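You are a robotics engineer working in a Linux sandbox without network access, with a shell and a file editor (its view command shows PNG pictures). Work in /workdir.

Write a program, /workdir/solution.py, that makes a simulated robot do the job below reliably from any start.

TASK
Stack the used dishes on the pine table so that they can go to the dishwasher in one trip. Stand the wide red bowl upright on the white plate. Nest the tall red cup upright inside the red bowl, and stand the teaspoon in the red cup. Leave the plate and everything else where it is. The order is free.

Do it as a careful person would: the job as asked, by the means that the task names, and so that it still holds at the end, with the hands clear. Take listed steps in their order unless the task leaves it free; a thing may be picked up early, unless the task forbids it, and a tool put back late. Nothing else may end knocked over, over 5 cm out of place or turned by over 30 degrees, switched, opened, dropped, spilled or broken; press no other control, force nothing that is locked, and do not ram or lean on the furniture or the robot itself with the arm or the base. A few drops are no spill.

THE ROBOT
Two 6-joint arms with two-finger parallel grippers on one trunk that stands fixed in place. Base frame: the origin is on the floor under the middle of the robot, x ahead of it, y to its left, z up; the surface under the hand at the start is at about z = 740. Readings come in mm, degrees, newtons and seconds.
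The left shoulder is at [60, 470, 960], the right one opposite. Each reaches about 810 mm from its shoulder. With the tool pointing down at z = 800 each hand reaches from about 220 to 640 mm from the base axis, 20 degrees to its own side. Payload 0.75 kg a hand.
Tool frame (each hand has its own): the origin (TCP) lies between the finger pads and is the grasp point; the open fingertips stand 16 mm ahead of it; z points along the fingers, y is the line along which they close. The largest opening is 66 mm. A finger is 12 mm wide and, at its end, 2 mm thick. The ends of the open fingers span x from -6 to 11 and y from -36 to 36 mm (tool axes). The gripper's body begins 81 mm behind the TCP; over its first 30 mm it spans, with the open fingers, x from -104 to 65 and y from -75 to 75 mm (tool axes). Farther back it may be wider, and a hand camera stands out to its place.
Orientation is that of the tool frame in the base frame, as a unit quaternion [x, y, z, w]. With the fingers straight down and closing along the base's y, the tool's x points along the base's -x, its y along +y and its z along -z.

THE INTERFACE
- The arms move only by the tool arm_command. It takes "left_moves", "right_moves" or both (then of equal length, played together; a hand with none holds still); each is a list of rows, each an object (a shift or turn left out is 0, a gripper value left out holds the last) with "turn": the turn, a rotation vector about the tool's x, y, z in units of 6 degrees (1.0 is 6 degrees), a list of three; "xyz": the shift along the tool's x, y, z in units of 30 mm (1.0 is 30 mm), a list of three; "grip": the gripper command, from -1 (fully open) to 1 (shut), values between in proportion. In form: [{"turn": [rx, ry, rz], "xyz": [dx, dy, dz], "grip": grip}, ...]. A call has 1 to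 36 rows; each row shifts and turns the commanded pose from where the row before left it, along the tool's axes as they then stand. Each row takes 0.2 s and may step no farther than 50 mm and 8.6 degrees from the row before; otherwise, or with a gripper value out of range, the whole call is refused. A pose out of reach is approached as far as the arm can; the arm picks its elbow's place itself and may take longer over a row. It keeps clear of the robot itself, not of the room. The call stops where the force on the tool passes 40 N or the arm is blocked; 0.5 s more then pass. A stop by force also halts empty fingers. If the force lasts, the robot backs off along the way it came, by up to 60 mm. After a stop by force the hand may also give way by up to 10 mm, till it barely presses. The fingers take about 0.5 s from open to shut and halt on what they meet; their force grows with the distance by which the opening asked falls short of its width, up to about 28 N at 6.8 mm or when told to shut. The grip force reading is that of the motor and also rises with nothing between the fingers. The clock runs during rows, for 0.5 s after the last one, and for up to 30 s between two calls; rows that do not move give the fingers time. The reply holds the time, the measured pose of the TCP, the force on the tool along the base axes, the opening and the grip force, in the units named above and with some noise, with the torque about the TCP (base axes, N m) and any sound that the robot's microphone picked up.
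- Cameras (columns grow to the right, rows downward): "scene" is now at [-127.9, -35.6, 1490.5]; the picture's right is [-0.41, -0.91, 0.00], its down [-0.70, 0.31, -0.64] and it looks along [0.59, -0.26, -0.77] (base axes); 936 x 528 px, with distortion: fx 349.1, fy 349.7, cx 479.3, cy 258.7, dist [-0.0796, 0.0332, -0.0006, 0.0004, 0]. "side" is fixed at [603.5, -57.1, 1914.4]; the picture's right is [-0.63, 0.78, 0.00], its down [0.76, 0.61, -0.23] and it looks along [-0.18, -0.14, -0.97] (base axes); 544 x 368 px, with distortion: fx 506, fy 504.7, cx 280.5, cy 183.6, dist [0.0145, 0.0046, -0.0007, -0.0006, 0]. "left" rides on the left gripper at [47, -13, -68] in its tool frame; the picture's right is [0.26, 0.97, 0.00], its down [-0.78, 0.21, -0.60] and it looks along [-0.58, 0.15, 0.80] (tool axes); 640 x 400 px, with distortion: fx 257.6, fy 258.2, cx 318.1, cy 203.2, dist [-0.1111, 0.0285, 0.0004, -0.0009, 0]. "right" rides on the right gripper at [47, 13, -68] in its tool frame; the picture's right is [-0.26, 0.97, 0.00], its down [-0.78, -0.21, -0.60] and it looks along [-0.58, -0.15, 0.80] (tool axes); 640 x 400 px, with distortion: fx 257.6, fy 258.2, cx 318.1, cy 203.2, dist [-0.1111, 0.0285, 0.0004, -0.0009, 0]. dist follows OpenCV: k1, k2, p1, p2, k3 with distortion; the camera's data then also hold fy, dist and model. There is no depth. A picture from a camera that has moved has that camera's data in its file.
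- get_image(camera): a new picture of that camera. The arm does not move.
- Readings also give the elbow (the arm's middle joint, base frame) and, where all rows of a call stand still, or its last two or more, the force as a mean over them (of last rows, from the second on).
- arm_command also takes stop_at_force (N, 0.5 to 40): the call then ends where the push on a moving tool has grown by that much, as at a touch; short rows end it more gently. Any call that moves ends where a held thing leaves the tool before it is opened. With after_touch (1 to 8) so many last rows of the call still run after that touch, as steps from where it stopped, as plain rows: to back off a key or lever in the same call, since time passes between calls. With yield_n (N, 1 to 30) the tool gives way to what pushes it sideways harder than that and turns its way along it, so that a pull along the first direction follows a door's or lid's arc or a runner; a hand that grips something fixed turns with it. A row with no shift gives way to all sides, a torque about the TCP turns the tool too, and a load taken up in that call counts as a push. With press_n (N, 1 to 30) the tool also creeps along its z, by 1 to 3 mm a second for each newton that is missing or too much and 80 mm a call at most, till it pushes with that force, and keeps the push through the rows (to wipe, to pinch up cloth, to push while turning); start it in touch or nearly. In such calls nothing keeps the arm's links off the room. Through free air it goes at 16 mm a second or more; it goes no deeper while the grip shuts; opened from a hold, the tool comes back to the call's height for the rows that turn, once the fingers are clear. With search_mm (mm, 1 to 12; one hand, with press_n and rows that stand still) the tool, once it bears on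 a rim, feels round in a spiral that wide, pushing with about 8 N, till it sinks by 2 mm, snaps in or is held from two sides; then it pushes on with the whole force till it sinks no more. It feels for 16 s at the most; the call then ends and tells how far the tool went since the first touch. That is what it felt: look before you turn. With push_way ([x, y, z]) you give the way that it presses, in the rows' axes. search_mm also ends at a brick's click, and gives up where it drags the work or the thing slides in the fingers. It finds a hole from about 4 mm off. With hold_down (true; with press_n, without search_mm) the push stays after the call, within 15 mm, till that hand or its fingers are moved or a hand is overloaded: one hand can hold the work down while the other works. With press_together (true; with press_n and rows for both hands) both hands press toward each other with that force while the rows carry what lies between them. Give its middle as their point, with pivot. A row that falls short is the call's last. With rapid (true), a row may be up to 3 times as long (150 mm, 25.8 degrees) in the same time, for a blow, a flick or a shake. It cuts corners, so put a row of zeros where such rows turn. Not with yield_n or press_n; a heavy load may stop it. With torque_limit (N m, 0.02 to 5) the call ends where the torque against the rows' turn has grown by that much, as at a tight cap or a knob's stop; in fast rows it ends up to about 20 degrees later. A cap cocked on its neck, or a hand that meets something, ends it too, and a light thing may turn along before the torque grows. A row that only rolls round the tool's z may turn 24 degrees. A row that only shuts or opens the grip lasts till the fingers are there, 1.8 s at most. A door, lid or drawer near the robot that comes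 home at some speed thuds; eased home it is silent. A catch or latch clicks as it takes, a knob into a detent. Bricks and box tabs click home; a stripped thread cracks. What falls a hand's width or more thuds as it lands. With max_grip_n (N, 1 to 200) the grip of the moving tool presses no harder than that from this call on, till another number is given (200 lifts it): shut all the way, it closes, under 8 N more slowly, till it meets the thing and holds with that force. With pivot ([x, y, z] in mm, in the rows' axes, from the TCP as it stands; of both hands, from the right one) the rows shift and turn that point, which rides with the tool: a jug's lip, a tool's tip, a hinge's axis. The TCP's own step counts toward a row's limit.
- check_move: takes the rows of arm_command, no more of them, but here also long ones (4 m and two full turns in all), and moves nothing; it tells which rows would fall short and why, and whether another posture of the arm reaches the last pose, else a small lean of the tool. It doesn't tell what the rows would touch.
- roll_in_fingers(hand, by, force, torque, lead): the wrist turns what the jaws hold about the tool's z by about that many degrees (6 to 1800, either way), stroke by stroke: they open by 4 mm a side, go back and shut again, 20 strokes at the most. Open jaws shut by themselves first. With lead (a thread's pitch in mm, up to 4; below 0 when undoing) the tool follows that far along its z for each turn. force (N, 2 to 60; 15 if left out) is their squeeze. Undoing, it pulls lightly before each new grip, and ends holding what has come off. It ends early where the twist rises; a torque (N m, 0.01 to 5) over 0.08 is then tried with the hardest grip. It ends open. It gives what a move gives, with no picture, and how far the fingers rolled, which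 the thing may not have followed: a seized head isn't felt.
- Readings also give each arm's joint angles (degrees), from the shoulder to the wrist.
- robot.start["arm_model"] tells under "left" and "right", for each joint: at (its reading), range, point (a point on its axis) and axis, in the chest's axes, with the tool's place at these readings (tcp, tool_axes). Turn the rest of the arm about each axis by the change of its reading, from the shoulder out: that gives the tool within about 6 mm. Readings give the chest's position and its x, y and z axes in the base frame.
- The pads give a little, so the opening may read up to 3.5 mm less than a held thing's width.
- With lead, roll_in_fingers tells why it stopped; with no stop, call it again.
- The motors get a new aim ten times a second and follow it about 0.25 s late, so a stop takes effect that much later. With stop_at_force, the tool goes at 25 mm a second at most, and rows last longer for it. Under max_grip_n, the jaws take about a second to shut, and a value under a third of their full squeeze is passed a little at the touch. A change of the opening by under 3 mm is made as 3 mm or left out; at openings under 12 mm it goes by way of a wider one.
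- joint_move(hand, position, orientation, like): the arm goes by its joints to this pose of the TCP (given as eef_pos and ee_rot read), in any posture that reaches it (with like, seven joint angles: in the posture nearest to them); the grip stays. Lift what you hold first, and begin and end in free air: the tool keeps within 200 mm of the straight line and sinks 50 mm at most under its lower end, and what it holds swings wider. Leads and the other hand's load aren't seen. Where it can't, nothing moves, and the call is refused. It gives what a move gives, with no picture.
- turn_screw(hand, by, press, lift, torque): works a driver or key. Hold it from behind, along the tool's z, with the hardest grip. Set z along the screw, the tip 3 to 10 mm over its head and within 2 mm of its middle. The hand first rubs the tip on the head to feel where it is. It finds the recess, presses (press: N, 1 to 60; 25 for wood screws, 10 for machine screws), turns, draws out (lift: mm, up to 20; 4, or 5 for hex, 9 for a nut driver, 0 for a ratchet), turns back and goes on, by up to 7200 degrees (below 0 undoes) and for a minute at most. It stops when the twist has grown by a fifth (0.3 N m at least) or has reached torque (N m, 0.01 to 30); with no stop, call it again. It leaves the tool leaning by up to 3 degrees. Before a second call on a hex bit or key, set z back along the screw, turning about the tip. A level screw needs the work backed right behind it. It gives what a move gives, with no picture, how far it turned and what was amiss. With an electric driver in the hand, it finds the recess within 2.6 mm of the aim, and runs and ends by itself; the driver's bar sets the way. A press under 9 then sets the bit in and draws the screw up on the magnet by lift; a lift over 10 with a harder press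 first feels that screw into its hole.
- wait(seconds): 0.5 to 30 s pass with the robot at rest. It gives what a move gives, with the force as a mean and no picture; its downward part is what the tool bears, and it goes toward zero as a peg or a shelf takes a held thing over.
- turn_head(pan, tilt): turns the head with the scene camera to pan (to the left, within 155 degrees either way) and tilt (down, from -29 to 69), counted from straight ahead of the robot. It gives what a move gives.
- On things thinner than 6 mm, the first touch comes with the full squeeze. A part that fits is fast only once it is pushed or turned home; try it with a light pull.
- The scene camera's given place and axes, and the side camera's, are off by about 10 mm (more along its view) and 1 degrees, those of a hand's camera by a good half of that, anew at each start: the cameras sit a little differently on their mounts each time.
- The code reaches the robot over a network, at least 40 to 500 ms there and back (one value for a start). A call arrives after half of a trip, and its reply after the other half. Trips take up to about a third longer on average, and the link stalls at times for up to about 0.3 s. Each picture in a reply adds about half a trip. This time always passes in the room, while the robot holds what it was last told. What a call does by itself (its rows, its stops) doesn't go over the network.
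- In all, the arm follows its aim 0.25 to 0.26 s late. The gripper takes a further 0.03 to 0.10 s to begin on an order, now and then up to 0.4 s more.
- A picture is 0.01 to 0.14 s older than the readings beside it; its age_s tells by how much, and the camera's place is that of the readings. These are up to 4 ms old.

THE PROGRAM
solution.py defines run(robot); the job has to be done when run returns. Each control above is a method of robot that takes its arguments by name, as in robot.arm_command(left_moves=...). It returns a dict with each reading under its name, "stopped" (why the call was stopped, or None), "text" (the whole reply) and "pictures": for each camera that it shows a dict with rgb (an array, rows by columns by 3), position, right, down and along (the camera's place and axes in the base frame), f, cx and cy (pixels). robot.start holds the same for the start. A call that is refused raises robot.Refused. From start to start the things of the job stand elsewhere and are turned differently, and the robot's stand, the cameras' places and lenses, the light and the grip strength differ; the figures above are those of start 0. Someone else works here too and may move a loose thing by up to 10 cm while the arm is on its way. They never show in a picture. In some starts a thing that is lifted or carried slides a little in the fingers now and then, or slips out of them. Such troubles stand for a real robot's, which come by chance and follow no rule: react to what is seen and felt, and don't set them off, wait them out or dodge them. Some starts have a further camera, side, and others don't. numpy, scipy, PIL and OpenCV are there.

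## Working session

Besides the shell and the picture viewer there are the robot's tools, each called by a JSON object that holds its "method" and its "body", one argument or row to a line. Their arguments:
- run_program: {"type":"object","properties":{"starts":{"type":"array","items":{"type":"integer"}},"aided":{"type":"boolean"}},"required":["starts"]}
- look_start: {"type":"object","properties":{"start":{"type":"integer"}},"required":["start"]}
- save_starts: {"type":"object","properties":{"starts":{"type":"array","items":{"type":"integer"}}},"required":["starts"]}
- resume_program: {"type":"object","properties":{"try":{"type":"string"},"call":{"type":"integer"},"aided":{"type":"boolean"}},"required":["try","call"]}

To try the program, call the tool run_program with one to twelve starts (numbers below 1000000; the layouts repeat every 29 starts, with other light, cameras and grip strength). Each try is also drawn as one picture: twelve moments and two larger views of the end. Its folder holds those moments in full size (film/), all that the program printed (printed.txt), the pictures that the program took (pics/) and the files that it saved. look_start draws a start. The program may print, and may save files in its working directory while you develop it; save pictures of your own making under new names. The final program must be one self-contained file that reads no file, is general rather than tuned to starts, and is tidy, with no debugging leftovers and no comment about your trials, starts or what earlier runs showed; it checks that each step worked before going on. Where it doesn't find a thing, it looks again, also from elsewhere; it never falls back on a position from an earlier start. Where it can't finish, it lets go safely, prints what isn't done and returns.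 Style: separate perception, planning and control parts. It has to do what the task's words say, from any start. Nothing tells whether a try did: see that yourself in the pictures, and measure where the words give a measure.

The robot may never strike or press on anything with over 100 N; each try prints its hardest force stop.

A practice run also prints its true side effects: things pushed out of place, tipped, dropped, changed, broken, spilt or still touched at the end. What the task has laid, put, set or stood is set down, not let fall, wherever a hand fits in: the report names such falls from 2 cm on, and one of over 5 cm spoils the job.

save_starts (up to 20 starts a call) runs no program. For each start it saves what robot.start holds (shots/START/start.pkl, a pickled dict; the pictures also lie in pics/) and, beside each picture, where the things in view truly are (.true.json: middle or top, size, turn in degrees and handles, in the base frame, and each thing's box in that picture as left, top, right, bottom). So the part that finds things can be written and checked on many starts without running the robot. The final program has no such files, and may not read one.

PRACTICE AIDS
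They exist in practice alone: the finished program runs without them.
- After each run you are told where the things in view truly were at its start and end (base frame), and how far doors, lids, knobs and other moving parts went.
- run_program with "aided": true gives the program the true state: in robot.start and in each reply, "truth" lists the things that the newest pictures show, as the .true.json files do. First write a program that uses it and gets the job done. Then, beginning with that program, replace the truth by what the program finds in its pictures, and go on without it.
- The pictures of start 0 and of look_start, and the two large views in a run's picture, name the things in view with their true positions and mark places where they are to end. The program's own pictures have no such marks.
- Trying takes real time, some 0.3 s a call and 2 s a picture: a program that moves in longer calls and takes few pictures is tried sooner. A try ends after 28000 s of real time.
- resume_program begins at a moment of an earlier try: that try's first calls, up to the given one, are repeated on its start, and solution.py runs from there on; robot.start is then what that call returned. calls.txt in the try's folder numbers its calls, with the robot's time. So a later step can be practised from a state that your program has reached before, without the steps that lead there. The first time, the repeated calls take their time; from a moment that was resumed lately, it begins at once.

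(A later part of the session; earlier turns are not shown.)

```bash
cd /workdir && sed -n 1,420p src/p2_perception.py
```

```text
# ======================================================================================
# Perception
# ======================================================================================

def ramp(value, zero, one):
    return np.clip((value - zero) / (one - zero), 0, 1).astype(np.float32)


class View:
    """A picture, its camera, and for each pixel how much it looks like each material."""

    def __init__(self, camera, picture, joints=None):
        self.camera, self.joints = camera, joints
        self.image = np.asarray(picture["rgb"], np.float32)
        self.size = np.array(self.image.shape[1::-1])
        axes = np.array([picture["right"], picture["down"], picture["along"]]).T
        self.given = shift(picture["position"]) @ spin(Rotation.from_matrix(axes).as_rotvec(degrees=True))
        self.pose = self.given
        self.focus = np.array([picture["f"], picture.get("fy", picture["f"])], float)
        self.centre = np.array([picture["cx"], picture["cy"]], float)
        self.lens = np.array(picture.get("dist", np.zeros(5)), float)
        self.maps = self._materials()
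        self.maps["robot"] = self.maps["dark"]

    def _materials(self):
        r, g, b = cv2.GaussianBlur(self.image, (0, 0), 0.7).transpose(2, 0, 1)
        pine = (r > 50) & (g > 0.5 * r) & (g < 0.78 * r) & (b < 0.5 * r)
        level = 110.0
        if pine.sum() > 2000:  # the table top sets the white balance and the exposure
            g = g * 0.65 / np.median(g[pine] / r[pine])
            b = b * 0.34 / np.median(b[pine] / r[pine])
            level = np.median(r[pine])
        green, blue, light = (g + 3) / (r + 4), b / (r + 4), r / level
        pink = ramp((g - b) / np.maximum(r - b, 1), 0.22, 0.1) * ramp(green, 0.75, 0.6) * ramp(light, 0.7, 1)
        red = np.maximum(ramp(green, 0.56, 0.36), pink) * ramp(r - g, 6, 14)
        steel = np.maximum(ramp(blue, 0.4, 0.7), ramp(light, 0.35, 0.15)) * (1 - red)
        return {
            "red": red,
            "tone": np.dstack([np.log(light + 0.1), 2.5 * np.minimum(blue, 1), steel]).astype(np.float32),
            "white": ramp(b / level, 0.55, 1.05) * ramp(blue, 0.6, 0.75) * (1 - red),
            "dark": ramp(light, 0.8, 0.6) * ramp(green, 0.5, 0.6) * ramp(blue, 0.45, 0.6) * ramp(g - np.maximum(r, b), 16, 8),
            "wood": ramp(green, 0.46, 0.54) * ramp(green, 0.9, 0.82) * ramp(blue, 0.7, 0.55) * (1 - red),
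        }

    @property
    def eye(self):
        return self.pose[:3, 3]

    def project(self, points):
        return self.pixels((points - self.eye) @ self.pose[:3, :3])

    def pixels(self, points):
        """Pixels of points in the camera's frame; what lies behind it lands far outside."""
        depth = np.maximum(points[..., 2], 1e-3)
        x, y = np.clip(points[..., 0] / depth, -3, 3), np.clip(points[..., 1] / depth, -3, 3)
        k1, k2, p1, p2, k3 = self.lens
        r2 = np.minimum(x * x + y * y, 4)
        gain = 1 + r2 * (k1 + r2 * (k2 + r2 * k3))
        bent = np.stack([x * gain + 2 * p1 * x * y + p2 * (r2 + 2 * x * x),
                         y * gain + p1 * (r2 + 2 * y * y) + 2 * p2 * x * y], -1)
        return bent * self.focus + self.centre

    def onto_plane(self, pixels, height):
        """Where the rays through the pixels meet a level plane."""
        matrix = np.array([[self.focus[0], 0, self.centre[0]], [0, self.focus[1], self.centre[1]], [0, 0, 1]])
        flat = cv2.undistortPoints(np.asarray(pixels, float).reshape(-1, 1, 2), matrix, self.lens)[:, 0]
        rays = np.c_[flat, np.ones(len(flat))] @ self.pose[:3, :3].T
        return self.eye + rays * ((height - self.eye[2]) / np.minimum(rays[:, 2:], -1e-3))

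    def shows(self, pixels, border=3):
        return ((pixels > border) & (pixels < self.size - 1 - border)).all(-1)

    def mark_robot(self, balls, solids=()):
        """Note which pixels the robot may cover, given as balls and as the corners of convex solids."""
        mask = np.zeros(self.image.shape[:2], np.uint8)
        depths = (balls[:, :3] - self.eye) @ self.pose[:3, 2]
        for pixel, depth, radius in zip(self.project(balls[:, :3]), depths, balls[:, 3]):
            if depth > 1.5 * radius:
                cv2.circle(mask, tuple(pixel.astype(int)), int(self.focus[0] * radius / depth), 1, -1)
        for corners in solids:
            cv2.fillConvexPoly(mask, cv2.convexHull(self.project(corners).astype(np.int32)), 1)
        self.maps["robot"] = np.maximum(self.maps["dark"], cv2.dilate(mask, np.ones((5, 5))))

    def silhouette(self, dish, grow=0):
        """Mask of the pixels that a dish covers."""
        mask = np.zeros(self.image.shape[:2], np.uint8)
        rings = [self.project(carry(dish.pose, circle(r + grow, z, 32)))
                 for z, r in zip(dish.shape.heights, dish.shape.radii)]
        for pair in zip(rings, rings[1:]):
            cv2.fillConvexPoly(mask, cv2.convexHull(np.round(np.concatenate(pair)).astype(np.int32)), 1)
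        return mask


def sample(layer, pixels):
    """Bilinear look-up at pixels of any shape; zero outside the picture."""
    flat = pixels.reshape(-1, 2).astype(np.float32)
    padded = np.zeros((-(-max(len(flat), 1) // 1024) * 1024, 2), np.float32)
    padded[:len(flat)] = flat
    values = cv2.remap(layer, padded.reshape(-1, 1024, 2), None, cv2.INTER_LINEAR)
    return values.reshape((len(padded),) + layer.shape[2:])[:len(flat)].reshape(pixels.shape[:-1] + layer.shape[2:])


def climb(score, start, steps, rounds=3):
    """Maximise score(rows of parameters) on ever finer grids round the start."""
    best, steps = np.array(start, float), np.array(steps, float)
    offsets = grid(*[span(2, 1)] * len(best))
    offsets = offsets[np.argsort(np.abs(offsets).sum(1), kind="stable")]
    for _ in range(rounds):
        trials = best + offsets * steps
        scores = score(trials)
        best, steps = trials[np.argmax(scores)], steps / 2
    return best, scores.max()


def find_mount(view, tool, opening):
    """How far a hand camera sits from its given place, in its own axes, judged by the fingertips."""
    parts = np.linspace(0.1, 0.9, 12)[:, None]
    points, tangents = [], []
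    for sign, k in product((1, -1), (0, 1, 3)):
        a, b = (FINGER_OUTLINE[k:k + 2] + opening / 2 * Y) * [1, sign, 1]
        points.append(a + parts * (b - a))
        tangents.append(0 * parts + 0.1 * sign * unit(b - a))
    points, tangents = np.concatenate(points), np.concatenate(tangents)
    seen, ahead = (carry(inverse(view.given) @ tool, p) for p in (points, points + tangents))
    normals = unit(view.pixels(ahead) - view.pixels(seen))[:, ::-1] * [1, -1]

    def contrast(blur):
        shade = np.log(cv2.GaussianBlur(view.image[..., 0], (0, 0), blur) + 10)

        def score(shifts):
            pixels = view.pixels(seen - shifts[:, None])
            outer, inner = (sample(shade, pixels + sign * 1.5 * blur * normals) for sign in (1, -1))
            return np.tanh((outer - inner) / 0.8).mean(-1)
        return score

    shifts = grid(span(14, 2), span(14, 2), span(22, 2))
    return climb(contrast(1.0), shifts[np.argmax(contrast(2.2)(shifts))], [1, 1, 1], 4)


# ---- Dishes: a coarse search by colour, then a fit of their outlines -----------------

def hidden(shape, eye, points, hollow=False):
    """Which points a dish hides from the eye, all in the dish's frame."""
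    way = points[:, None] + unit(eye - points)[:, None] * (1.5 + 260 * np.linspace(0, 1, 40) ** 2)[:, None]
    level = (way[..., 2] > 0) & (way[..., 2] < shape.height)
    outside = np.hypot(way[..., 0], way[..., 1]) - shape.radius(way[..., 2])
    within = (level & (outside < -0.7)).any(1)
    return within & (level & (outside > -WALL)).any(1) if hollow else within


def outline(shape, eye):
    """Points on a dish's outline and inner floor edge, their tangents, and which are of the floor."""
    points = [circle(shape.rim, shape.height, 90)]
    if shape.colour == "white":
        return points[0], np.cross(Z, points[0]), np.zeros(90, bool)
    points.append(circle(shape.radii[0], 0, 44))
    tangents = [np.cross(Z, ring) for ring in points]
    z = np.arange(2.0, shape.height - 1, 4)
    cosine = (shape.radius(z) + shape.slope(z) * (eye[2] - z)) / max(np.hypot(*eye[:2]), 1e-3)
    z, cosine = z[np.abs(cosine) < 0.97], cosine[np.abs(cosine) < 0.97]
    for sign in (-1, 1):
        a = np.arctan2(eye[1], eye[0]) + sign * np.arccos(cosine)
        points.append(np.c_[shape.radius(z) * np.cos(a), shape.radius(z) * np.sin(a), z])
        tangents.append(np.c_[shape.slope(z) * np.cos(a), shape.slope(z) * np.sin(a), np.ones(len(z))])
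    points, tangents = np.concatenate(points), np.concatenate(tangents)
    keep = ~hidden(shape, eye, points)
    for behind in (8, 25, 90):  # an edge in front of the same dish has too little contrast
        keep &= ~hidden(shape, eye, points + behind * unit(points - eye))
    floor = circle(shape.floor_radius, shape.floor_height, 44)
    floor = floor[~hidden(shape, eye, floor, hollow=True)]
    return (np.r_[points[keep], floor], np.r_[tangents[keep], np.cross(Z, floor)],
            np.arange(keep.sum() + len(floor)) >= keep.sum())


@dataclass
class Edges:
    """Outline points of a dish, with the edge pixels and normals that were found for them."""

    points: np.ndarray
    pixels: np.ndarray
    normals: np.ndarray
    expected: int  # how many outline points were in clear view


def find_edges(view, dish, others, reach):
    """Look for a dish's edges up to reach pixels to both sides of where they should be.

    Most are steps in colour. The floor's edge, and edges in front of a dish of the same colour,
    are only steps in brightness, and are looked for once the dish is nearly in place.
    """
    points, tangents, floor = outline(dish.shape, dish.local(view.eye))
    world = carry(dish.pose, points)
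    twins = np.zeros(view.image.shape[:2], np.float32)
    keep = view.shows(view.project(world))
    for other in others:
        if other.shape is not PLATE:
            keep &= ~hidden(other.shape, other.local(view.eye), other.local(world), hollow=True)
        if other.shape.colour == dish.shape.colour:
            twins = np.maximum(twins, view.silhouette(other, 2))
    faint = floor | (sample(twins, view.project(world)) > 0.5)
    keep &= ~faint | (reach < 4)
    points, tangents, floor, faint = points[keep], tangents[keep], floor[keep], faint[keep]
    pixels = view.project(world[keep])
    along = unit(view.project(carry(dish.pose, points + 0.1 * unit(tangents))) - pixels)
    normals = along[:, ::-1] * [1, -1]
    outward = view.project(carry(dish.pose, points * [1.01, 1.01, 1])) - pixels
    normals *= np.sign(np.sum(normals * outward, 1))[:, None]

    offsets = span(reach + 2.5, 0.5)
    line = pixels[:, None] + normals[:, None] * offsets[:, None]
    colours, member, dark = (sample(layer, line) for layer in
                             (view.image, view.maps[dish.shape.colour], view.maps["dark"]))
    shade = np.log(colours[..., 0] + 8)
    brighter = np.tanh((shade[:, 8:-2] - shade[:, 2:-8]) / 0.4)
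    step = np.select([floor[:, None], faint[:, None]],
                     [brighter, np.abs(brighter) * member[:, 10:] * member[:, :-10]], member[:, :-10] - member[:, 10:])
    best = np.argmax(step - 0.2 * np.abs(offsets[5:-5]) / reach, 1)
    rows, window = np.arange(len(points))[:, None], best[:, None] + np.arange(11)
    near = colours[rows, window]
    profile = np.einsum("ijk,ik->ij", near, near[:, -2:].mean(1) - near[:, :2].mean(1))
    weights = np.maximum(np.diff(profile), 0) ** 2
    offset = offsets[best + 5] + weights @ span(2.25, 0.5) / (weights.sum(1) + 1e-9)
    found = pixels + normals * offset[:, None]
    good = (step[rows[:, 0], best] > 0.5) & view.shows(found)
    good &= faint | (dark[rows, window].max(1) < 0.5) & (sample(twins, found) < 0.5)
    clear = ~faint & (sample(view.maps["robot"], line).max(1) < 0.5)
    return Edges(points[good], found[good], normals[good], int(np.sum(good | clear)))


def evidence(view, shape, others, blur=0.0):
    """Per pixel: 1 where it has the dish's colour, 0 where something may hide it, else -1."""
    layer = 2 * view.maps[shape.colour] - 1
    layer = np.where(layer < 0, layer * (1 - view.maps["robot"]), layer)
    if shape is PLATE:
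        layer *= 1 - view.maps["red"]
    for other in others:
        if other.shape.colour == shape.colour:
            layer *= 1 - view.silhouette(other, 2)
    return cv2.GaussianBlur(layer, (0, 0), blur) if blur else layer


def likeness(view, layer, shape, poses):
    """How well a dish in each of the poses agrees with the evidence; 1 is a full match."""
    def mean(values, points, judge=lambda v: v):
        seen = carry(inverse(view.pose) @ poses, points)
        return judge(sample(values, view.pixels(seen))).mean(-1)

    def strict(v):
        return np.where(v < 0, 2.5 * v, v)

    if shape is not PLATE:
        return mean(layer, shape.skin(0.93), strict)
    face = np.r_[circle(0.93 * shape.rim, shape.height, 32), circle(0.6 * shape.rim, shape.floor_height, 12)]
    halo = circle(1.15 * shape.rim, shape.height, 32)
    return np.minimum(mean(layer, face, strict), 2 * mean(view.maps["wood"], halo)) \
        - 0.5 * mean(view.maps["white"], halo)


class Rig:
    """Estimates where the hands and the cameras truly are, from pictures of the dishes.

    The state holds the scene camera's twist, and for each arm its joint offsets, the shift
    of its base and the twist of its camera on the mount. It is refined with every good look.
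    """

    ARM_SPREAD = [1, 0.8, 1, 2.5, 2.5, 4] + [4] * 3 + [0.6] * 3 + [7] * 3
    SPREAD = np.array([1.2] * 3 + [14] * 3 + ARM_SPREAD * 2)
    VIEW_SPREAD = {"scene": [0.05] * 3 + [0.7] * 3, "left": [0.3] * 3 + [1.5] * 3, "right": [0.3] * 3 + [1.5] * 3}

    def __init__(self, kinematics):
        self.kinematics = kinematics
        self.state = np.zeros(len(self.SPREAD))
        self.information = np.diag(1 / self.SPREAD**2)

    @staticmethod
    def _slots(side):
        first = 6 + 15 * SIDES.index(side)
        return slice(first, first + 6), slice(first + 6, first + 9), slice(first + 9, first + 15)

    def hand_pose(self, side, joints):
        offsets, base, _ = self._slots(side)
        return shift(self.state[base]) @ self.kinematics[side].forward(joints + self.state[offsets])

    def joints_for(self, side, pose):
        offsets, base, _ = self._slots(side)
        return self.kinematics[side].solve(shift(-self.state[base]) @ pose) - self.state[offsets]

    def learn_mount(self, side, displacement):
        """Take in a direct measurement of a hand camera's shift, given in the camera's axes."""
        rows = np.zeros((3, len(self.state)))
        rows[:, self._slots(side)[2]] = np.c_[[[0, 1.6, 0], [-1.6, 0, 0], [0, 0, 0]], np.eye(3)]
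        self.information = self.information + rows.T @ rows
        self.state = self.state + np.linalg.solve(self.information, rows.T @ (displacement - rows @ self.state))

    def place(self, view, state=None):
        """Set a view's camera pose. Returns how its twist depends on the state."""
        state = self.state if state is None else state
        pose, slopes, mount = view.given, np.zeros((6, len(state))), slice(0, 6)
        if view.camera in SIDES:
            arm = self.kinematics[view.camera]
            offsets, base, mount = self._slots(view.camera)
            pose = shift(state[base]) @ arm.forward(view.joints + state[offsets]) \
                @ inverse(arm.forward(view.joints)) @ pose
            slopes[:, offsets] = arm.twists(view.joints + state[offsets], pose[:3, 3])
            slopes[3:, base] = np.eye(3)
        view.pose = pose @ shift(state[mount][3:]) @ spin(state[mount][:3])
        slopes[:, mount] = np.kron(np.eye(2), pose[:3, :3])
        return slopes

    def aim(self, view, dishes):
        """The turn of a not yet calibrated camera that brings the dishes onto their colours."""
        self.place(view)
        layers = [evidence(view, dish.shape, [], 2.0) for dish in dishes]

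        def score(turns):
            back = shift(view.eye) @ spin(-turns) @ shift(-view.eye)
            return sum(likeness(view, layer, dish.shape, back @ dish.pose) for dish, layer in zip(dishes, layers))

        turns = grid(*[span(12, 2)] * 3)
        return climb(score, turns[np.argmax(score(turns) - 0.01 * np.linalg.norm(turns, axis=1))], [1] * 3, 2)[0]

    def fit(self, views, dishes, learn=False, turns=None, reaches=(9, 5, 3, 2, 2)):
        """Fit cameras and dishes to the outlines in all views at once.

        Returns the dishes and, for each, the count of outline points that match and the
        count of those that should.
        """
        known = len(self.state)
        first_dish = known + 6 * len(views)
        spread = np.concatenate([self.VIEW_SPREAD[view.camera] for view in views]
                                + [np.array(dish.doubt)[[2, 2, 2, 0, 0, 1]] for dish in dishes])
        prior = np.diag(np.r_[np.zeros(known), 1 / spread**2])
        prior[:known, :known] = self.information
        mean = np.r_[self.state, np.zeros(len(spread))]
        guess = mean.copy()
        for i, view_turn in enumerate(turns or []):
            guess[known + 6 * i:known + 6 * i + 3] = view_turn

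        def arrange():
            slopes = []
            for i, view in enumerate(views):
                own = slice(known + 6 * i, known + 6 * i + 6)
                slopes.append(np.zeros((6, len(guess))))
                slopes[i][:, :known], slopes[i][:, own] = self.place(view, guess[:known]), np.eye(6)
                view.pose = twist_about(view.eye, guess[own]) @ view.pose
            return slopes, [replace(dish, pose=twist_about(dish.foot, twist) @ dish.pose)
                            for dish, twist in zip(dishes, guess[first_dish:].reshape(-1, 6))]

        slopes, fitted = arrange()
        for reach in reaches:
            matches = {(i, j): find_edges(view, dish, fitted[:j] + fitted[j + 1:], reach)
                       for (i, view), (j, dish) in product(enumerate(views), enumerate(fitted))}
            for _ in range(3):
                normal, pull = prior.copy(), prior @ (mean - guess)
                counts = np.zeros((len(dishes), 2))
                for (i, j), edges in matches.items():
                    world = carry(fitted[j].pose, edges.points)
                    pixels = views[i].project(world)
                    error = np.sum((pixels - edges.pixels) * edges.normals, 1)
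                    gain = np.stack([np.sum((views[i].project(world + 0.1 * axis) - pixels) * edges.normals, 1)
                                     for axis in (X, Y, Z)], 1) / 0.1
                    rows = -np.c_[np.radians(np.cross(world - views[i].eye, gain)), gain] @ slopes[i]
                    rows[:, first_dish + 6 * j:first_dish + 6 * j + 6] = \
                        np.c_[np.radians(np.cross(world - fitted[j].foot, gain)), gain]
                    noise = np.hypot(0.15 * reach, 0.4 * np.linalg.norm(gain, axis=1))
                    weight = 0.25 / (noise**2 + error**2 / 4)
                    normal += rows.T @ (rows * weight[:, None])
                    pull -= rows.T @ (error * weight)
                    counts[j] += np.sum(np.abs(error) < 3 * noise), edges.expected
                guess = guess + np.linalg.solve(normal, pull)
                slopes, fitted = arrange()

        surprise = (guess - mean) @ prior @ (guess - mean)
        if learn and counts[:, 0].sum() > 0.75 * counts[:, 1].sum() and surprise < 60:
            self.state = guess[:known]
            self.information = np.linalg.inv(np.linalg.inv(normal)[:known, :known])
        return fitted, counts


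def agreement(views, shape, others, poses):
    """The likeness of a dish in each of the poses, summed over the views."""
    return sum(likeness(view, evidence(view, shape, others), shape, poses) for view in views)


def resting(shape, pose):
    """A guess at a dish that is in no hand; on the table its height and tilt are sure."""
    return Dish(shape, pose) if pose[2, 3] < TABLE_Z + 2 else Dish(shape, pose, (30, 5, 5))


def guess_dish(views, shape, found, last):
    """The likeliest place of a dish: where it was, on its support, or anywhere on the table."""
    poses = shift(grid(np.arange(200, 900, 10), span(650, 10), [TABLE_Z]))
    bonus = np.zeros(len(poses))
    support = found.get(SUPPORT.get(shape))
    if support is not None:
        apart = np.linalg.norm(poses[:, :3, 3] - support.foot, axis=1) > support.shape.rim + shape.radii[0] - 10
        seats = shift(support.foot + grid(span(30, 6), span(30, 6), [SEAT[shape]]))
        poses, bonus = np.r_[poses[apart], seats], np.r_[bonus[apart], np.full(len(seats), 0.05)]
    if last is not None:
        poses, bonus = np.r_[poses, [last.pose]], np.r_[bonus, 0.35]
    scores = agreement(views, shape, list(found.values()), poses) + bonus
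    best = poses[np.argmax(scores)]
    return resting(shape, best) if scores.max() > 0.3 else None


def tumbled_guesses(views, shape, others):
    """A few likely poses of a dish that may lean or lie in any way."""
    layers = [evidence(view, shape, others) for view in views]

    def poses(rows):
        """From the place of the middle and the turn about x and y."""
        return shift(rows[:, :3]) @ spin(np.c_[rows[:, 3:], 0 * rows[:, 0]]) @ shift(-shape.height / 2 * Z)

    def score(rows):
        trials = poses(rows)
        sunk = np.maximum(TABLE_Z - carry(trials, shape.skin())[..., 2].min(1), 0)
        return sum(likeness(view, layer, shape, trials) for view, layer in zip(views, layers)) - 0.02 * sunk

    middles = grid(np.arange(200, 900, 16), span(650, 16), TABLE_Z + np.arange(35, 260, 16))
    red = sum(sample(evidence(view, shape, [], 2.0), view.project(middles)) for view in views)
```

```bash
cd /workdir && sed -n 420,640p src/p2_perception.py
```

```text
    red = sum(sample(evidence(view, shape, [], 2.0), view.project(middles)) for view in views)
    middles = middles[np.argsort(-red)[:min(np.sum(red > max(0.6 * red.max(), 0.5)), 700)]]
    if not len(middles):
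        return []
    tilts = grid(span(110, 22), span(110, 22))
    trials = [np.c_[middles, np.tile(tilt, (len(middles), 1))] for tilt in tilts[np.linalg.norm(tilts, axis=1) < 115]]
    rows = np.array([rows[np.argmax(score(rows))] for rows in trials])
    guesses = []
    for row in rows[np.argsort(-score(rows))]:
        if len(guesses) < 4 and all(angle_between(poses(row[None])[0, :3, 2], guess.pose[:3, 2]) > 40 for guess in guesses):
            guesses.append(Dish(shape, poses(climb(score, row, [6, 6, 6, 7, 7], 2)[0][None])[0], (15, 15, 15)))
    return guesses


def confirmed(rig, views, guesses, learn):
    """The guessed dishes whose outlines fit, by their shapes, each with its share of matching points."""
    fitted, counts = rig.fit(views, guesses, learn) if guesses else ([], [])
    return {dish.shape: (dish, matched / expected) for dish, (matched, expected) in zip(fitted, counts)
            if matched > max(0.6 * expected, 15)}


def find_dishes(rig, views, last, held=None, needed=()):
    """The dishes that the views show, given where they were and which one is in a hand.

    A needed dish that its colour does not give away is tried where it was, then in any other pose.
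    """
    guesses = {held.shape: held} if held else {}
    for shape in (PLATE, BOWL, CUP):
        dish = guesses.get(shape) or guess_dish(views, shape, guesses, last.get(shape))
        if dish is not None:
            guesses[shape] = dish
    found = {shape: dish for shape, (dish, _) in confirmed(rig, views, list(guesses.values()), True).items()}
    for shape in [shape for shape in (PLATE, BOWL, CUP) if shape in needed and shape not in found]:
        others = list(found.values())

        def fits(guesses):
            return list(filter(None, (confirmed(rig, views, others + [guess], False).get(shape) for guess in guesses)))

        in_hand = held is not None and shape is held.shape
        options = fits([resting(shape, last[shape].pose)] if shape in last and not in_hand else [])
        if not options and shape is not PLATE:
            options = fits(tumbled_guesses(views, shape, others))
        if options:
            found[shape] = max(options, key=lambda fit: fit[1])[0]
    return {shape: dish if held and shape is held.shape else replace(dish, pose=shift(dish.foot) @ upright_to(dish.pose[:3, 2]))
            for shape, dish in found.items()}


# ---- The table and the other things on it --------------------------------------------

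FLOOR_PLAN = grid(np.arange(170, 1000, 10), span(800, 10), [TABLE_Z]).reshape(83, -1, 3)


def witnesses(views, points, dishes):
    """For each point: how many views show bare wood behind it, and how many something unknown."""
    votes = np.zeros((2,) + points.shape[:-1])
    for view in views:
        known = np.max([view.maps["robot"], view.maps["red"]] + [view.silhouette(dish, 8) for dish in dishes], 0)
        pixels = view.project(points)
        wood = sample(view.maps["wood"], pixels) > 0.5
        votes += wood, ~wood & (sample(known, pixels) < 0.3) & view.shows(pixels)
    return votes


def find_table(wood, unknown):
    """For each cell of the floor plan, how far it lies inside the table's edge."""
    bare = cv2.morphologyEx(((wood >= 3) & (wood > 2 * unknown)).astype(np.uint8), cv2.MORPH_OPEN, np.ones((5, 5)))
    outlines, _ = cv2.findContours(bare, cv2.RETR_EXTERNAL, cv2.CHAIN_APPROX_SIMPLE)
    if not outlines:
        raise Trouble("the table is not in view")
    table = cv2.fillConvexPoly(0 * bare, cv2.convexHull(max(outlines, key=cv2.contourArea)), 1)
    return 10 * cv2.distanceTransform(np.pad(table, 1), cv2.DIST_L2, 5)[1:-1, 1:-1]


def find_clutter(views, table, dishes):
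    """Points that fill the other things on the table: what two views show and none sees through."""
    cells = FLOOR_PLAN + np.arange(20, 121, 10)[:, None, None, None] * Z
    wood, unknown = witnesses(views, cells, dishes)
    filled = ((wood == 0) & (unknown >= 2) & (table > 0)).astype(np.uint8)
    filled = np.array([cv2.morphologyEx(level, cv2.MORPH_OPEN, np.ones((3, 3))) for level in filled])
    filled[2:] = np.cumprod(filled[2:], 0)  # nothing floats
    return cKDTree(cells[filled > 0]) if filled.any() else None


# ---- The spoon: a thin steel thing that differs from the even ground on both sides ---

def spoon_likeness(view, poses, margin):
    """How well a spoon in each of the poses agrees with a view; margin (mm) is the slack allowed."""
    x = np.r_[2:96:6, 100:139:4]
    half, z = resample(SPOON[:, 1:], SPOON[:, 0], x).T
    seen = inverse(view.pose) @ poses
    centres = carry(seen, np.c_[x, 0 * x, z])
    pixels = view.pixels(centres)
    along = unit(pixels[..., -1:, :] - pixels[..., :1, :])
    across = along[..., ::-1] * [1, -1]
    scale = view.focus[0] / np.maximum(centres[..., 2:], 1)
    width = np.abs(np.sum((view.pixels(carry(seen, np.c_[x, half, z])) - pixels) * across, -1, keepdims=True))
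    width = np.maximum(width, 0.3 * half[:, None] * scale)

    def tone(at):
        return sample(view.maps["tone"], at)

    def gap(a, b):
        return np.tanh(np.hypot(a[..., 0] - b[..., 0], a[..., 1] - b[..., 1]))

    def ground(edge, outward, scale):
        """The tone just outside an edge, and how even the ground is there."""
        near, far = (tone(edge + outward * ((margin + 3 * k) * scale + 1.5 * (k + 1))) for k in (0, 1))
        return near, ramp(gap(near, far), 0.9, 0.25)

    (left, left_even), (right, right_even) = (ground(pixels + sign * width * across, sign * across, scale) for sign in (-1, 1))
    inner = [tone(pixels + sign * 0.6 * width * across) for sign in (-1, 1)]
    sides = sum(a[..., 2] * np.minimum(gap(a, left), gap(a, right)) for a in inner) / 2 * np.minimum(left_even, right_even)
    tips, tip_scale, outward = pixels[..., [0, -1], :], scale[..., [0, -1], :], along * [[-1], [1]]
    beyond, even = ground(tips + 2 * tip_scale * outward, outward, tip_scale)
    ends = tone(tips)[..., 2] * gap(tone(tips), beyond) * even
    weights = np.concatenate([view.shows(pixels, 6), 1.5 * view.shows(tips, 6)], -1)
    return np.sum(np.concatenate([sides, ends], -1) * weights, -1) / np.maximum(weights.sum(-1), 0.7 * len(x))


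def lying_spoon(rows):
    """Poses of a spoon on the table, from the place of its middle and its heading."""
    rows = np.asarray(rows, float)
    return shift(rows * [1, 1, 0] + TABLE_Z * Z) @ turn(Z, rows[..., 2]) @ shift(-SPOON_MIDDLE)


def lying_likeness(view, poses, margin):
    """The likeness of a spoon on the table; unlike the table's edge, it has wood on both sides."""
    flanks = [sample(view.maps["wood"], view.project(carry(poses, SPOON * [1, sign, 0] + 12 * sign * Y))).mean(-1)
              for sign in (-1, 1)]
    return spoon_likeness(view, poses, margin) * ramp(np.minimum(*flanks), 0.1, 0.35)


def refine_spoon(views, pose, reach, judge=spoon_likeness):
    """The best pose of a spoon that lies on the table within reach (mm, degrees) of the given one, and its likeness."""
    def score(margin):
        return lambda rows: sum(judge(view, lying_spoon(rows), margin) for view in views)

    row = np.r_[carry(pose, SPOON_MIDDLE[None])[0, :2], np.degrees(np.arctan2(pose[1, 0], pose[0, 0]))]
    rows = row + grid(*[span(reach, 3)] * 3)
    row = rows[np.argmax(score(3.0)(rows))]
    for margin, step in ((2.0, 1.5), (0.7, 1.0)):
        row, value = climb(score(margin), row, [step] * 3, 2)
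    return lying_spoon(row), value


def turned_round(pose):
    return pose @ shift(2 * SPOON_MIDDLE) @ turn(Z, 180)


def find_spoon(views, table, refuted=()):
    """The pose of the spoon on the table and its likeness, trying every grey spot in reach as its bowl.

    Refuted poses, where a close look showed no spoon, count for less.
    """
    def trust(poses):
        points = carry(poses, spoon_points())
        near = [np.linalg.norm(points - carry(pose, spoon_points()), axis=-1).max(-1) < 30 for pose in refuted]
        return (points[..., 0].mean(-1) > PLATFORM_FRONT) * 0.7 ** sum(near)

    cells = cv2.resize(FLOOR_PLAN, None, fx=2.5, fy=2.5) + 10 * Z
    inside = cv2.resize(cv2.dilate(table, np.ones((5, 5))), None, fx=2.5, fy=2.5) > 0
    inside &= (cells[..., 0] > PLATFORM_FRONT) & (np.hypot(cells[..., 0], np.abs(cells[..., 1]) - 250) < 850)
    spots = []
    for view in views:
        pixels = view.project(cells)
        grey, wood = sample(view.maps["tone"], pixels)[..., 2], sample(view.maps["wood"], pixels)
        spot = cv2.GaussianBlur(grey, (0, 0), 2) - cv2.GaussianBlur(grey, (0, 0), 6)
        spot *= (spot == cv2.dilate(spot, np.ones((9, 9)))) & (cv2.blur(wood, (25, 25)) > 0.3) & inside
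        spots += list(cells.reshape(-1, 3)[np.argsort(-spot, axis=None)[:15]])
    poses = shift(np.array(spots))[:, None] @ turn(Z, np.arange(0, 360, 3.0)) @ shift([-118, 0, -10])
    scores = [trust(poses) * lying_likeness(view, poses, 5.0) for view in views]
    guesses = {(k, np.argmax(score[k])) for score in (*scores, sum(scores)) for k in np.argsort(-score.max(1))[:3]}
    fits = [refine_spoon(views, poses[guess], 9, lying_likeness) for guess in sorted(guesses)]
    fits += [refine_spoon(views, turned_round(pose), 12, lying_likeness) for pose, _ in sorted(fits, key=lambda fit: -fit[1])[:3]]
    return max(((pose, trust(pose) * score) for pose, score in fits), key=lambda found: found[1])


def find_held_spoon(views, tool, grip, opening):
    """How the tool holds the spoon, which may have swung, slid and rolled since it took the grip."""
    hold = carry(grip, PINCH[None])[0, 0]
    heading = spin(rotvec_of(inverse(grip)))

    def held(rows, roll):
        swing, yaw, slide, sideways, deeper = rows.T
        return shift(PINCH + np.c_[0 * swing, sideways, -deeper]) @ turn(Y, swing) @ heading @ turn(Z, yaw) \
            @ turn(X, roll) @ shift(-np.c_[hold + slide, 0 * slide, np.interp(hold + slide, SPOON[:, 0], SPOON[:, 2])])

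    def score(rows, roll, margin):
        return sum(spoon_likeness(view, tool @ held(rows, roll), margin) for view in views) \
            - np.abs(rows) @ [0.006, 0.008, 0.005, 0.01, 0.005] - 0.02 * np.maximum(rows[:, 2], 0)

    best = grip, 0.0
    trials = grid(span(24, 2), span(10, 2), [-10, -5, 0], [0], [0, 4])
    for roll in (0, 180) if opening > 5 else (90, 270):  # pinched by its edges or by its faces
        start = trials[np.argmax(score(trials, roll, 4.0))]
        row, value = climb(lambda rows: score(rows, roll, 2.0), start, [1, 1, 2, 1, 1], 2)
        best = max(best, (inverse(held(row[None], roll)[0]), value), key=lambda found: found[1])
    return best


def floor_cover(view, cup):
    """How much of the cup's dark floor is covered; a spoon there mirrors the bright wall. None if hidden."""
    floor = grid(span(CUP.floor_radius, 2), span(CUP.floor_radius, 2), [CUP.floor_height])
    floor = floor[np.hypot(*floor[:, :2].T) < CUP.floor_radius - 5]
    eye = cup.local(view.eye)
    at_mouth = floor + (eye - floor) * (CUP.height - CUP.floor_height) / (eye[2] - CUP.floor_height)
    in_sight = np.hypot(*at_mouth[:, :2].T) < CUP.rim - 6
    if in_sight.mean() < 0.6:
        return None
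    red = sample(view.image[..., 0], view.project(carry(cup.pose, floor[in_sight])))
    return np.mean(red > 1.6 * np.percentile(red, 25) + 8)
```

```bash
cd /workdir && cat src/p3_planning.py
```

```text
# ======================================================================================
# Planning
# ======================================================================================

OPENING = {BOWL: 44.0, CUP: 36.0}
GRIP_DEPTH = {BOWL: 16.0, CUP: 22.0}  # how far the TCP goes below the rim
SPOON_OPENING, SPOON_RELEASE = 26.0, 16.0
SPOON_SLANTS = (-14, -7, 0, 7)  # in the cup; below zero its tip comes under the hand
SPOON_SWOOP = np.array([[130.0, 0, 145], [30, 0, 100]])  # on this way down, a spoon that hangs trails its tip
APPROACH = 72.0  # how far from a grasp the hand stops to look
HOVER = {shape: support.height - SEAT[shape] + 25 for shape, support in SUPPORT.items()}  # over its seat, a dish is clear


def rim_grips(shape, most):
    """Tool poses, in a dish's frame, that pinch its rim at +x, and how far each leans along the rim.

    Each goes as deep as the inner finger has room for.
    """
    flip, lean = grid([-90, 90], span(most, 15)).T
    height = shape.height - np.arange(GRIP_DEPTH[shape], -5, -2.0)[:, None]
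    wall = shift((shape.radius(height) - WALL / 2)[..., None] * X + height[..., None] * Z) \
        @ turn(Y, 180 + np.degrees(np.arctan(shape.slope(height))))
    grips = wall @ turn(Z, flip) @ turn(Y, lean) @ shift(-PAD_X * X)
    room = shape.distance(carry(grips, finger_points(OPENING[shape], 1.5))).min(-1)
    return grips[np.argmax(np.minimum(room, 5), 0), np.arange(len(lean))], np.abs(lean)


def rim_way(shape, grip):
    """The direction, in a dish's frame, in which the hand slides up the wall and off the rim."""
    return unit(unit(grip[..., :3, 3] * [1, 1, 0]) * shape.slope(shape.height - GRIP_DEPTH[shape]) + Z)


def spoon_grips(hold, leans, rolls=(0,)):
    """Tool poses, in the spoon's frame, that straddle the handle with a fingertip on the table.

    The pads meet at hold from the handle's end; the tool leans along the handle and rolls round it.
    """
    flip, lean, roll = grid([0, 180], leans, rolls).T
    tool = shift([hold, 0, np.interp(hold, SPOON[:, 0], SPOON[:, 2])]) @ turn(X, roll) @ turn(Y, 180 - lean) \
        @ turn(Z, flip) @ shift([-PAD_X, 0, -FINGER[0, 0]])
    lowest = carry(tool, finger_points(SPOON_OPENING))[..., 2].min(1)
    return turn(X, roll) @ shift((lowest / -np.cos(np.radians(roll)))[:, None] * Z) @ turn(X, -roll) @ tool


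END_GRIPS = spoon_grips(26.0, (30, 35, 40, 45))  # from these the spoon can be lowered into the cup
MIDDLE_GRIPS = spoon_grips(72.0, span(45, 7.5), span(24, 8))  # these only move it on the table


def spoon_in_cup(grip, slant):
    """The pose, in the cup's frame, at which a hanging spoon is best let go, and how far it then falls."""
    along = unit(SPOON_TIP - carry(grip, PINCH[None])[0])
    across = unit(np.cross(along, grip[:3, 2] + 0.01 * grip[:3, 0]))
    at_tip = shift(SPOON_TIP)
    at_tip[:3, :3] = np.c_[along, across, np.cross(along, across)]
    offset, fall = grid(span(16, 2), np.arange(8, 41, 2)).T
    poses = shift(np.c_[offset, 0 * fall, CUP.floor_height + fall]) @ turn(Y, 90 + slant) @ inverse(at_tip)
    spoon = carry(poses, spoon_points())
    wall = CUP.radius(spoon[..., 2]) - WALL - np.hypot(spoon[..., 0], spoon[..., 1])
    hand = CUP.distance(carry(poses @ grip, finger_points(SPOON_RELEASE, 1.5)))
    room = np.minimum(wall.min(-1) - 2, hand.min(-1))
    best = np.argmax(np.where(np.abs(offset) < 9 + abs(slant), np.minimum(room, 4) * 20 + 0.3 * room - fall, -np.inf))
    return poses[best], fall[best] if room[best] > 2.5 else np.inf


def over_cup(cup, goals):
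    """The poses from which the spoon is lowered to the goals, with its tip over the cup's middle."""
    return shift(cup.foot + (CUP.height + 30) * Z - carry(goals, SPOON_TIP[None])[..., 0, :]) @ goals


@dataclass
class Transfer:
    """How one hand takes a thing and sets it down. Tool poses are in the thing's frame."""

    side: str
    grip: np.ndarray
    standoff: np.ndarray
    goal: np.ndarray  # the thing's pose at the end
    sweep: np.ndarray  # joint angles that the arm passes on the way
    merit: float


class Planner:
    """Finds grasps, viewpoints and routes that the arms can reach and that touch nothing."""

    EASY_LOW, EASY_HIGH = np.array([-170, -98, 36, -168, 10, -168]), np.array([170, 64, 150, 168, 120, 168])

    def __init__(self, rig):
        self.rig = rig
        self.variety = 0.0  # how far choices stray from the best, so that what has failed is not repeated
        self.random = np.random.default_rng(0)

    def vary(self, scores):
        return scores + self.variety * self.random.standard_normal(np.shape(scores))

    def ease(self, joints):
        """By how many degrees joint angles keep within the range where the arm moves well."""
        return np.nan_to_num(np.minimum(joints - self.EASY_LOW, self.EASY_HIGH - joints).min(-1), nan=-99)

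    def hull(self, side, joints):
        """Balls that cover an arm with its hand."""
        balls = np.r_[HAND_BALLS, [[0, y, z, 24] for y in (-36, 0, 36) for z in (-5, -45)]]
        hand = as_balls(carry(self.rig.hand_pose(side, joints), balls[:, :3]), balls[:, 3])
        return np.concatenate([hand, self.rig.kinematics[side].links(joints)], -2)

    def apart(self, side, joints, other_joints):
        """Least distance from an arm to the other one in any of its postures."""
        other = self.hull(other_side(side), np.atleast_2d(other_joints)).reshape(-1, 4)
        balls = np.nan_to_num(self.hull(side, joints))
        distance, nearest = cKDTree(other[:, :3]).query(balls[..., :3])
        return (distance - balls[..., 3] - other[nearest, 3]).min(-1)

    def room(self, side, joints, scene, opening=None, load=None):
        """Clearance of an arm from the trunk, the table and the scene, with its fingers and load if given."""
        tool = self.rig.hand_pose(side, joints)
        hand = HAND_BALLS if opening is None else np.r_[HAND_BALLS, as_balls(finger_points(opening))]
        hand = as_balls(carry(tool, hand[:, :3]), hand[:, 3])
        held = [as_balls(load.points(tool))] if load else []
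        balls = np.concatenate([hand, *held, self.rig.kinematics[side].links(joints)[..., 3:, :]], -2)
        return np.nan_to_num(np.min([(hand[..., 0] - hand[..., 3]).min(-1) - TRUNK_FRONT,
                                     (balls[..., 2] - balls[..., 3]).min(-1) - TABLE_Z, scene.clearance(balls)], 0))

    def merit(self, side, poses, scene, opening, held=None):
        """How good it is to work at each pose of the tool; below zero it is not possible.

        The fingers may touch the dish that is given as held, or without one the table, but nothing else.
        """
        joints = self.rig.joints_for(side, poses)
        merit = np.minimum(self.ease(joints), 25)
        fit = merit > 0
        points = carry(poses[fit], finger_points(opening))
        fingers = scene.without(held).clearance(as_balls(points))
        if held is not None:
            fingers = np.minimum(fingers, points[..., 2].min(-1) - TABLE_Z)
        merit[fit] = np.minimum(merit[fit], np.minimum(self.room(side, joints[fit], scene) - 8, 2 * (fingers - 3)))
        return merit

    def route(self, side, poses, scene, opening, load=None, other_joints=None, margin=35):
        """Joint angles along the poses, raised where something is in the way; None if there is no way."""
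        lifts = np.arange(0, 301, 20.0)
        joints = self.rig.joints_for(side, shift(lifts[:, None, None] * Z) @ poses)
        room = self.room(side, joints, scene, opening, load)
        if other_joints is not None:
            room = np.minimum(room, self.apart(side, joints, other_joints))
        ease = self.ease(joints)
        free = (ease > min(ease[0, 0], 0) - 5) & (room >= margin)
        if not free.any(0).all():
            return None
        covered = np.r_[0, np.cumsum(np.linalg.norm(np.diff(poses[:, :2, 3], axis=0), axis=1))]
        needed = lifts[np.argmax(free, 0)]
        levels = np.ceil((needed - 0.7 * np.abs(covered[:, None] - covered)).max(1) / 20).astype(int)
        levels, columns = np.minimum(levels, (free * np.arange(len(lifts))[:, None]).max(0)), np.arange(len(poses))
        if not free[levels, columns].all():
            return None
        path = np.r_[joints[:levels[0], 0], joints[levels, columns], joints[:levels[-1], -1][::-1]]
        return path if np.abs(np.diff(path, axis=0)).max() < 25 else None

    def travel(self, side, start, end, scene, opening, other_joints=None, load=None):
        """A way from one posture to another, for an empty hand or for one that holds the spoon."""
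        for margin, vias in product((45, 25, 3), ([], [self.home(side)])):
            corners = np.array([start, *vias, end])
            joints = resample(corners, np.linspace(0, 1, len(corners)), np.linspace(0, 1, 41))
            path = self.route(side, self.rig.hand_pose(side, joints), scene, opening, load, other_joints, margin)
            if path is not None:
                return path
        return None

    def carry_route(self, load, start, end, scene, other_joints=None):
        """A low way from one pose of a held dish to another."""
        poses = blend(start, end, np.linspace(0, 1, 31)) @ load.grip
        return self.route(load.side, poses, scene.without(load.shape), 0, load, other_joints, margin=22)

    # ---- Looking ---------------------------------------------------------------------

    def looking_at(self, side, target, heading, tilt, roll, distance):
        """Joint angles that put the target in the camera's clear view, just over the fingertips."""
        sign = 1 if side == "right" else -1
        sight = [47, 13 * sign, -68] + np.asarray(distance)[..., None] * unit(np.array([-0.3, -0.12 * sign, 0.95]))
        return self.rig.joints_for(side, shift(target) @ turn(Z, heading) @ turn(Y, 180 - np.asarray(tilt))
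                                   @ turn(Z, roll) @ shift(-sight))

    def home(self, side):
        """A posture beside the work, from which the hand's camera sees the table."""
        sign = 1 if side == "right" else -1
        return self.rig.kinematics[side].solve(shift([320, -430 * sign, 1090]) @ turn(Z, 80 * sign) @ turn(Y, 160))

    def viewpoints(self, side, target, distances, scene, other_joints, tilts=(0, 15, 30, 45, 60), rolls=span(60, 30)):
        """Free postures from which a hand's camera sees the target, and where it then is."""
        joints = self.looking_at(side, target, *grid(np.arange(0, 360, 20), tilts, rolls, distances).T)
        joints = joints[self.ease(joints) > 10]
        joints = joints[self.room(side, joints, scene, FULL_OPENING) > 55]
        joints = joints[self.apart(side, joints, other_joints) > 60]
        return joints, carry(self.rig.hand_pose(side, joints), np.array([[47, 0, -68]]))[:, 0]

    def unblocked(self, side, joints, eyes, target):
        """How far an arm keeps from the lines of sight to the target; joints or eyes may be many."""
        hull = self.hull(side, joints)[..., None, :]
        sight = eyes[..., None, None, :] + np.linspace(0, 0.9, 20)[:, None] * (target - eyes)[..., None, None, :]
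        return (np.linalg.norm(sight - hull[..., :3], axis=-1) - hull[..., 3]).min((-1, -2))

    def lookout(self, side, joints, target, sweep, scene, head, spots):
        """A posture that shows the target from the side, clear of the other arm's sweep and of the head's view."""
        options, eyes = self.viewpoints(side, target, (320, 400, 480, 560), scene, sweep, tilts=(30, 45, 60))
        if not len(options):
            return self.home(side)
        score = (np.minimum(self.unblocked(other_side(side), sweep[-1], eyes, target), 50)
                 + 0.4 * sum(np.minimum(self.unblocked(side, options, head, spot), 60) for spot in spots)
                 - np.abs(60 - angle_between(eyes - target, Z)) - 0.08 * np.linalg.norm(eyes - target, axis=1)
                 - 0.05 * np.abs(options - joints).sum(1))
        return options[np.argmax(self.vary(score))]

    def new_viewpoint(self, side, target, used, scene, other_joints):
        """A posture that shows the target and is as unlike the used ones as can be."""
        options, _ = self.viewpoints(side, target, (380, 460), scene, other_joints)
        options = options[(np.abs(options[:, 3]) < 70) & (np.abs(options[:, 5]) < 110)
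                          & (self.rig.hand_pose(side, options)[:, 2, 3] > TABLE_Z + 240)]
        if not len(options):
            return self.home(side)
        novelty = np.linalg.norm((options[:, None] - np.array(used)) * [1, 1, 1, 0.7, 1, 0.3], axis=-1).min(1)
        return options[np.argmax(self.vary(novelty))]

    def views_into(self, cup, scene):
        """For each hand that has one, the posture that best shows the inside of the cup; best first."""
        mouth = cup.foot + CUP.height * Z
        found = []
        for side in SIDES:
            options, eyes = self.viewpoints(side, mouth, (160, 190, 220), scene, self.home(other_side(side)),
                                            tilts=np.arange(0, 46, 7.5), rolls=span(180, 20))
            cost = angle_between(eyes - mouth, Z) + 0.03 * self.vary(np.abs(options - self.home(side))).sum(1)
            if len(options):
                found.append((cost.min(), side, options[np.argmin(cost)]))
        return [(side, joints) for _, side, joints in sorted(found, key=lambda option: option[0])]

    # ---- Dishes ----------------------------------------------------------------------

    def dish_transfer(self, dish, goals, scene):
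        """The best way for one hand to take a dish by its rim and stand it at one of the goals, if any."""
        grips, leans = rim_grips(dish.shape, 45 if dish.tilt < 40 else 60)
        depths = dish.shape.height - grips[:, 2, 3]
        standoffs = shift(APPROACH * rim_way(dish.shape, grips)) @ grips
        spins = turn(Z, np.arange(0, 360, 15.0))
        starts = dish.pose @ spins
        ends = (shift(np.atleast_2d(goals))[:, None] @ spins).reshape(-1, 4, 4)
        swing = np.degrees(np.arccos(np.clip((np.einsum("aij,bij->ab", starts[:, :3, :3], ends[:, :3, :3]) - 1) / 2, -1, 1)))
        uphill = np.clip(starts[:, 2, 0] / 0.3, -1, 1)  # in a leaning dish, what it holds lies on the low side
        rest = scene.without(dish.shape)

        def merits(side, poses, scene, *tools):
            return np.min([self.merit(side, poses[:, None] @ tool, scene, OPENING[dish.shape], dish.shape)
                           for tool in (grips, standoffs, *tools)], 0)

        options = []
        for side in SIDES:
            table = np.minimum(merits(side, starts, scene)[:, None],
                               merits(side, ends, rest, shift(HOVER[dish.shape] * Z) @ grips)[None])
            taste = self.vary(12 * uphill)[:, None, None] - 0.04 * swing[..., None] - 0.2 * leans + 0.8 * depths
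            score = np.where(table > 0, 0.3 * table + np.minimum(table, 10) + taste, -99)
            options += [(score.flat[k], side, *np.unravel_index(k, score.shape))
                        for k in np.argsort(-score, axis=None)[:12] if score.flat[k] > -99]
        for score, side, a, b, g in sorted(options, reverse=True):
            sweep = self.carry_route(Load(side, dish.shape, grips[g]), starts[a], ends[b], scene)
            if sweep is not None:
                return Transfer(side, spins[a] @ grips[g], spins[a] @ standoffs[g], ends[b] @ inverse(spins[a]), sweep, score)
        return None

    def dish_landing(self, side, shape, grip, goals, scene, aim):
        """The best upright pose at one of the goals for a held dish, with the tool near its aim."""
        ends = (shift(np.atleast_2d(goals))[:, None] @ turn(Z, np.arange(0, 360, 5.0))).reshape(-1, 4, 4)
        merit = np.minimum(self.merit(side, ends @ grip, scene, OPENING[shape], shape),
                           self.ease(self.rig.joints_for(side, shift(HOVER[shape] * Z) @ ends @ grip)) + 4)
        change = inverse(aim) @ ends @ grip
        effort = 0.03 * np.linalg.norm(change[:, :3, 3], axis=1) + 0.1 * np.linalg.norm(rotvec_of(change), axis=1)
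        if merit.max() <= 0:
            raise Trouble(f"the {side} hand cannot set the {shape.name} down there")
        return ends[np.argmax(np.where(merit > 0, np.minimum(merit, 8) - effort, -np.inf))]

    def free_spots(self, shape, scene, count):
        """Places on the table where a dish can stand, first those that both hands reach best."""
        spots = scene.spots[scene.clearance(as_balls(carry(shift(scene.spots), shape.skin()))) > 40]
        return spots[np.argsort(np.linalg.norm(spots[:, :2] - [420, 0], axis=1))[:count]]

    # ---- The spoon -------------------------------------------------------------------

    def table_merit(self, side, poses, scene):
        """The merit of tool poses with the fingertips on the table, and of the way down to them."""
        return np.minimum(*(self.merit(side, shift(height * Z) @ poses, scene, SPOON_OPENING) for height in (0, 45)))

    def cup_merit(self, side, grip, scene, most_fall=21):
        """Poses at which the spoon may be let go in the cup, and their merits."""
        cup = scene.dishes[CUP]
        insides, falls = map(np.array, zip(*(spoon_in_cup(grip, slant) for slant in SPOON_SLANTS)))
        goals = cup.pose @ turn(Z, np.arange(0, 360, 10.0))[:, None] @ insides
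        merit = np.min([self.merit(side, poses @ grip, scene, SPOON_RELEASE, CUP)
                        for poses in (goals, shift(60 * Z) @ goals, over_cup(cup, goals))], 0)
        taste = -0.7 * falls - 0.1 * np.abs(SPOON_SLANTS)
        return goals.reshape(-1, 4, 4), np.where((merit > 0) & (falls < most_fall), np.minimum(merit, 15) + taste, -99).ravel()

    def _first_free(self, options, scene, over):
        """The best of the options (merit, side, grip, goal) for which the spoon can be carried to over(goal)."""
        for merit, side, grip, goal in sorted(options, key=lambda option: -option[0])[:20]:
            start, above, end = self.rig.joints_for(side, np.array([scene.spoon, over(goal), goal]) @ grip)
            sweep = self.travel(side, start, above, scene, SPOON_RELEASE, load=Load(side, None, grip))
            if sweep is not None:
                return Transfer(side, grip, shift(45 * Z) @ grip, goal, np.r_[sweep, [end]], merit)
        return None

    def _swing(self, side, start, ends):
        joints = self.rig.joints_for(side, np.r_[[start], ends])
        return np.nan_to_num(np.abs(joints[1:] - joints[0]).sum(1))

    def spoon_transfer(self, scene):
        """The best way for one hand to take the spoon from the table into the cup."""
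        options = []
        for side in SIDES:
            for grip, pick in zip(END_GRIPS, self.table_merit(side, scene.spoon @ END_GRIPS, scene)):
                if pick > 2:
                    goals, merits = self.cup_merit(side, grip, scene)
                    scores = self.vary(min(pick, 15)) + merits - 0.02 * self._swing(side, scene.spoon @ grip, goals @ grip)
                    options += [(scores[k], side, grip, goals[k]) for k in np.argsort(-scores)[:3] if merits[k] > -99]
        return self._first_free(options, scene, lambda goal: over_cup(scene.dishes[CUP], goal))

    def _nearest(self, load, goals, merits, start):
        """The best of the goals for a spoon that is already in the hand, if any will do."""
        scores = np.where(merits > -99, merits - 0.4 * self._swing(load.side, start, goals @ load.grip), -np.inf)
        return goals[np.argmax(scores)] if merits.max() > -99 else None

    def cup_landing(self, load, scene, start):
        return self._nearest(load, *self.cup_merit(load.side, load.grip, scene, most_fall=37), start)

    def table_landing(self, load, scene, start):
        goals = self.spoon_spots(scene)
        merits = np.min([self.table_merit(load.side, goals @ shift(offset) @ load.grip, scene)
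                         for offset in (*SPOON_SWOOP, 0 * Z)], 0)
        return self._nearest(load, goals, np.where(merits > 0, merits, -99), start)

    def spoon_spots(self, scene):
        """Poses in which the spoon can lie free on the table."""
        goals = lying_spoon(np.concatenate([np.c_[scene.spots[:, :2], np.full(len(scene.spots), heading)]
                                            for heading in range(0, 360, 20)]))
        return goals[scene.clearance(as_balls(carry(goals, spoon_points()))) > 35]

    def spoon_relocation(self, scene):
        """A way to lay the spoon elsewhere, so that it can then be taken into the cup."""
        goals = self.spoon_spots(scene)
        onward = np.full(len(goals), -99.0)
        for side, grip in product(SIDES, END_GRIPS):
            pick = self.table_merit(side, goals @ grip, scene)
            onward = np.maximum(onward, np.where(pick > 8, np.minimum(pick, 18) + self.cup_merit(side, grip, scene)[1].max(), -99))
        goals, onward = goals[onward > -50], onward[onward > -50]
        options = []
        for side in SIDES:
            rolls = np.abs(90 - angle_between(MIDDLE_GRIPS[:, :3, 1], Z))
            picks = self.table_merit(side, scene.spoon @ MIDDLE_GRIPS, scene)
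            taste = self.vary(-0.6 * rolls - 0.1 * angle_between(MIDDLE_GRIPS[:, :3, 2], -Z))
            picks = np.where(picks > 0, np.minimum(picks, 15) + taste, -99)
            for g in [g for g in np.argsort(-picks)[:4] if picks[g] > -99]:
                grip = MIDDLE_GRIPS[g]
                merits = self.table_merit(side, goals @ grip, scene)
                scores = picks[g] + np.minimum(merits, 15) + onward - 0.02 * self._swing(side, scene.spoon @ grip, goals @ grip)
                options += [(scores[k], side, grip, goals[k]) for k in np.argsort(-scores)[:5] if merits[k] > 0]
        return self._first_free(options, scene, lambda goal: shift(45 * Z) @ goal)
```

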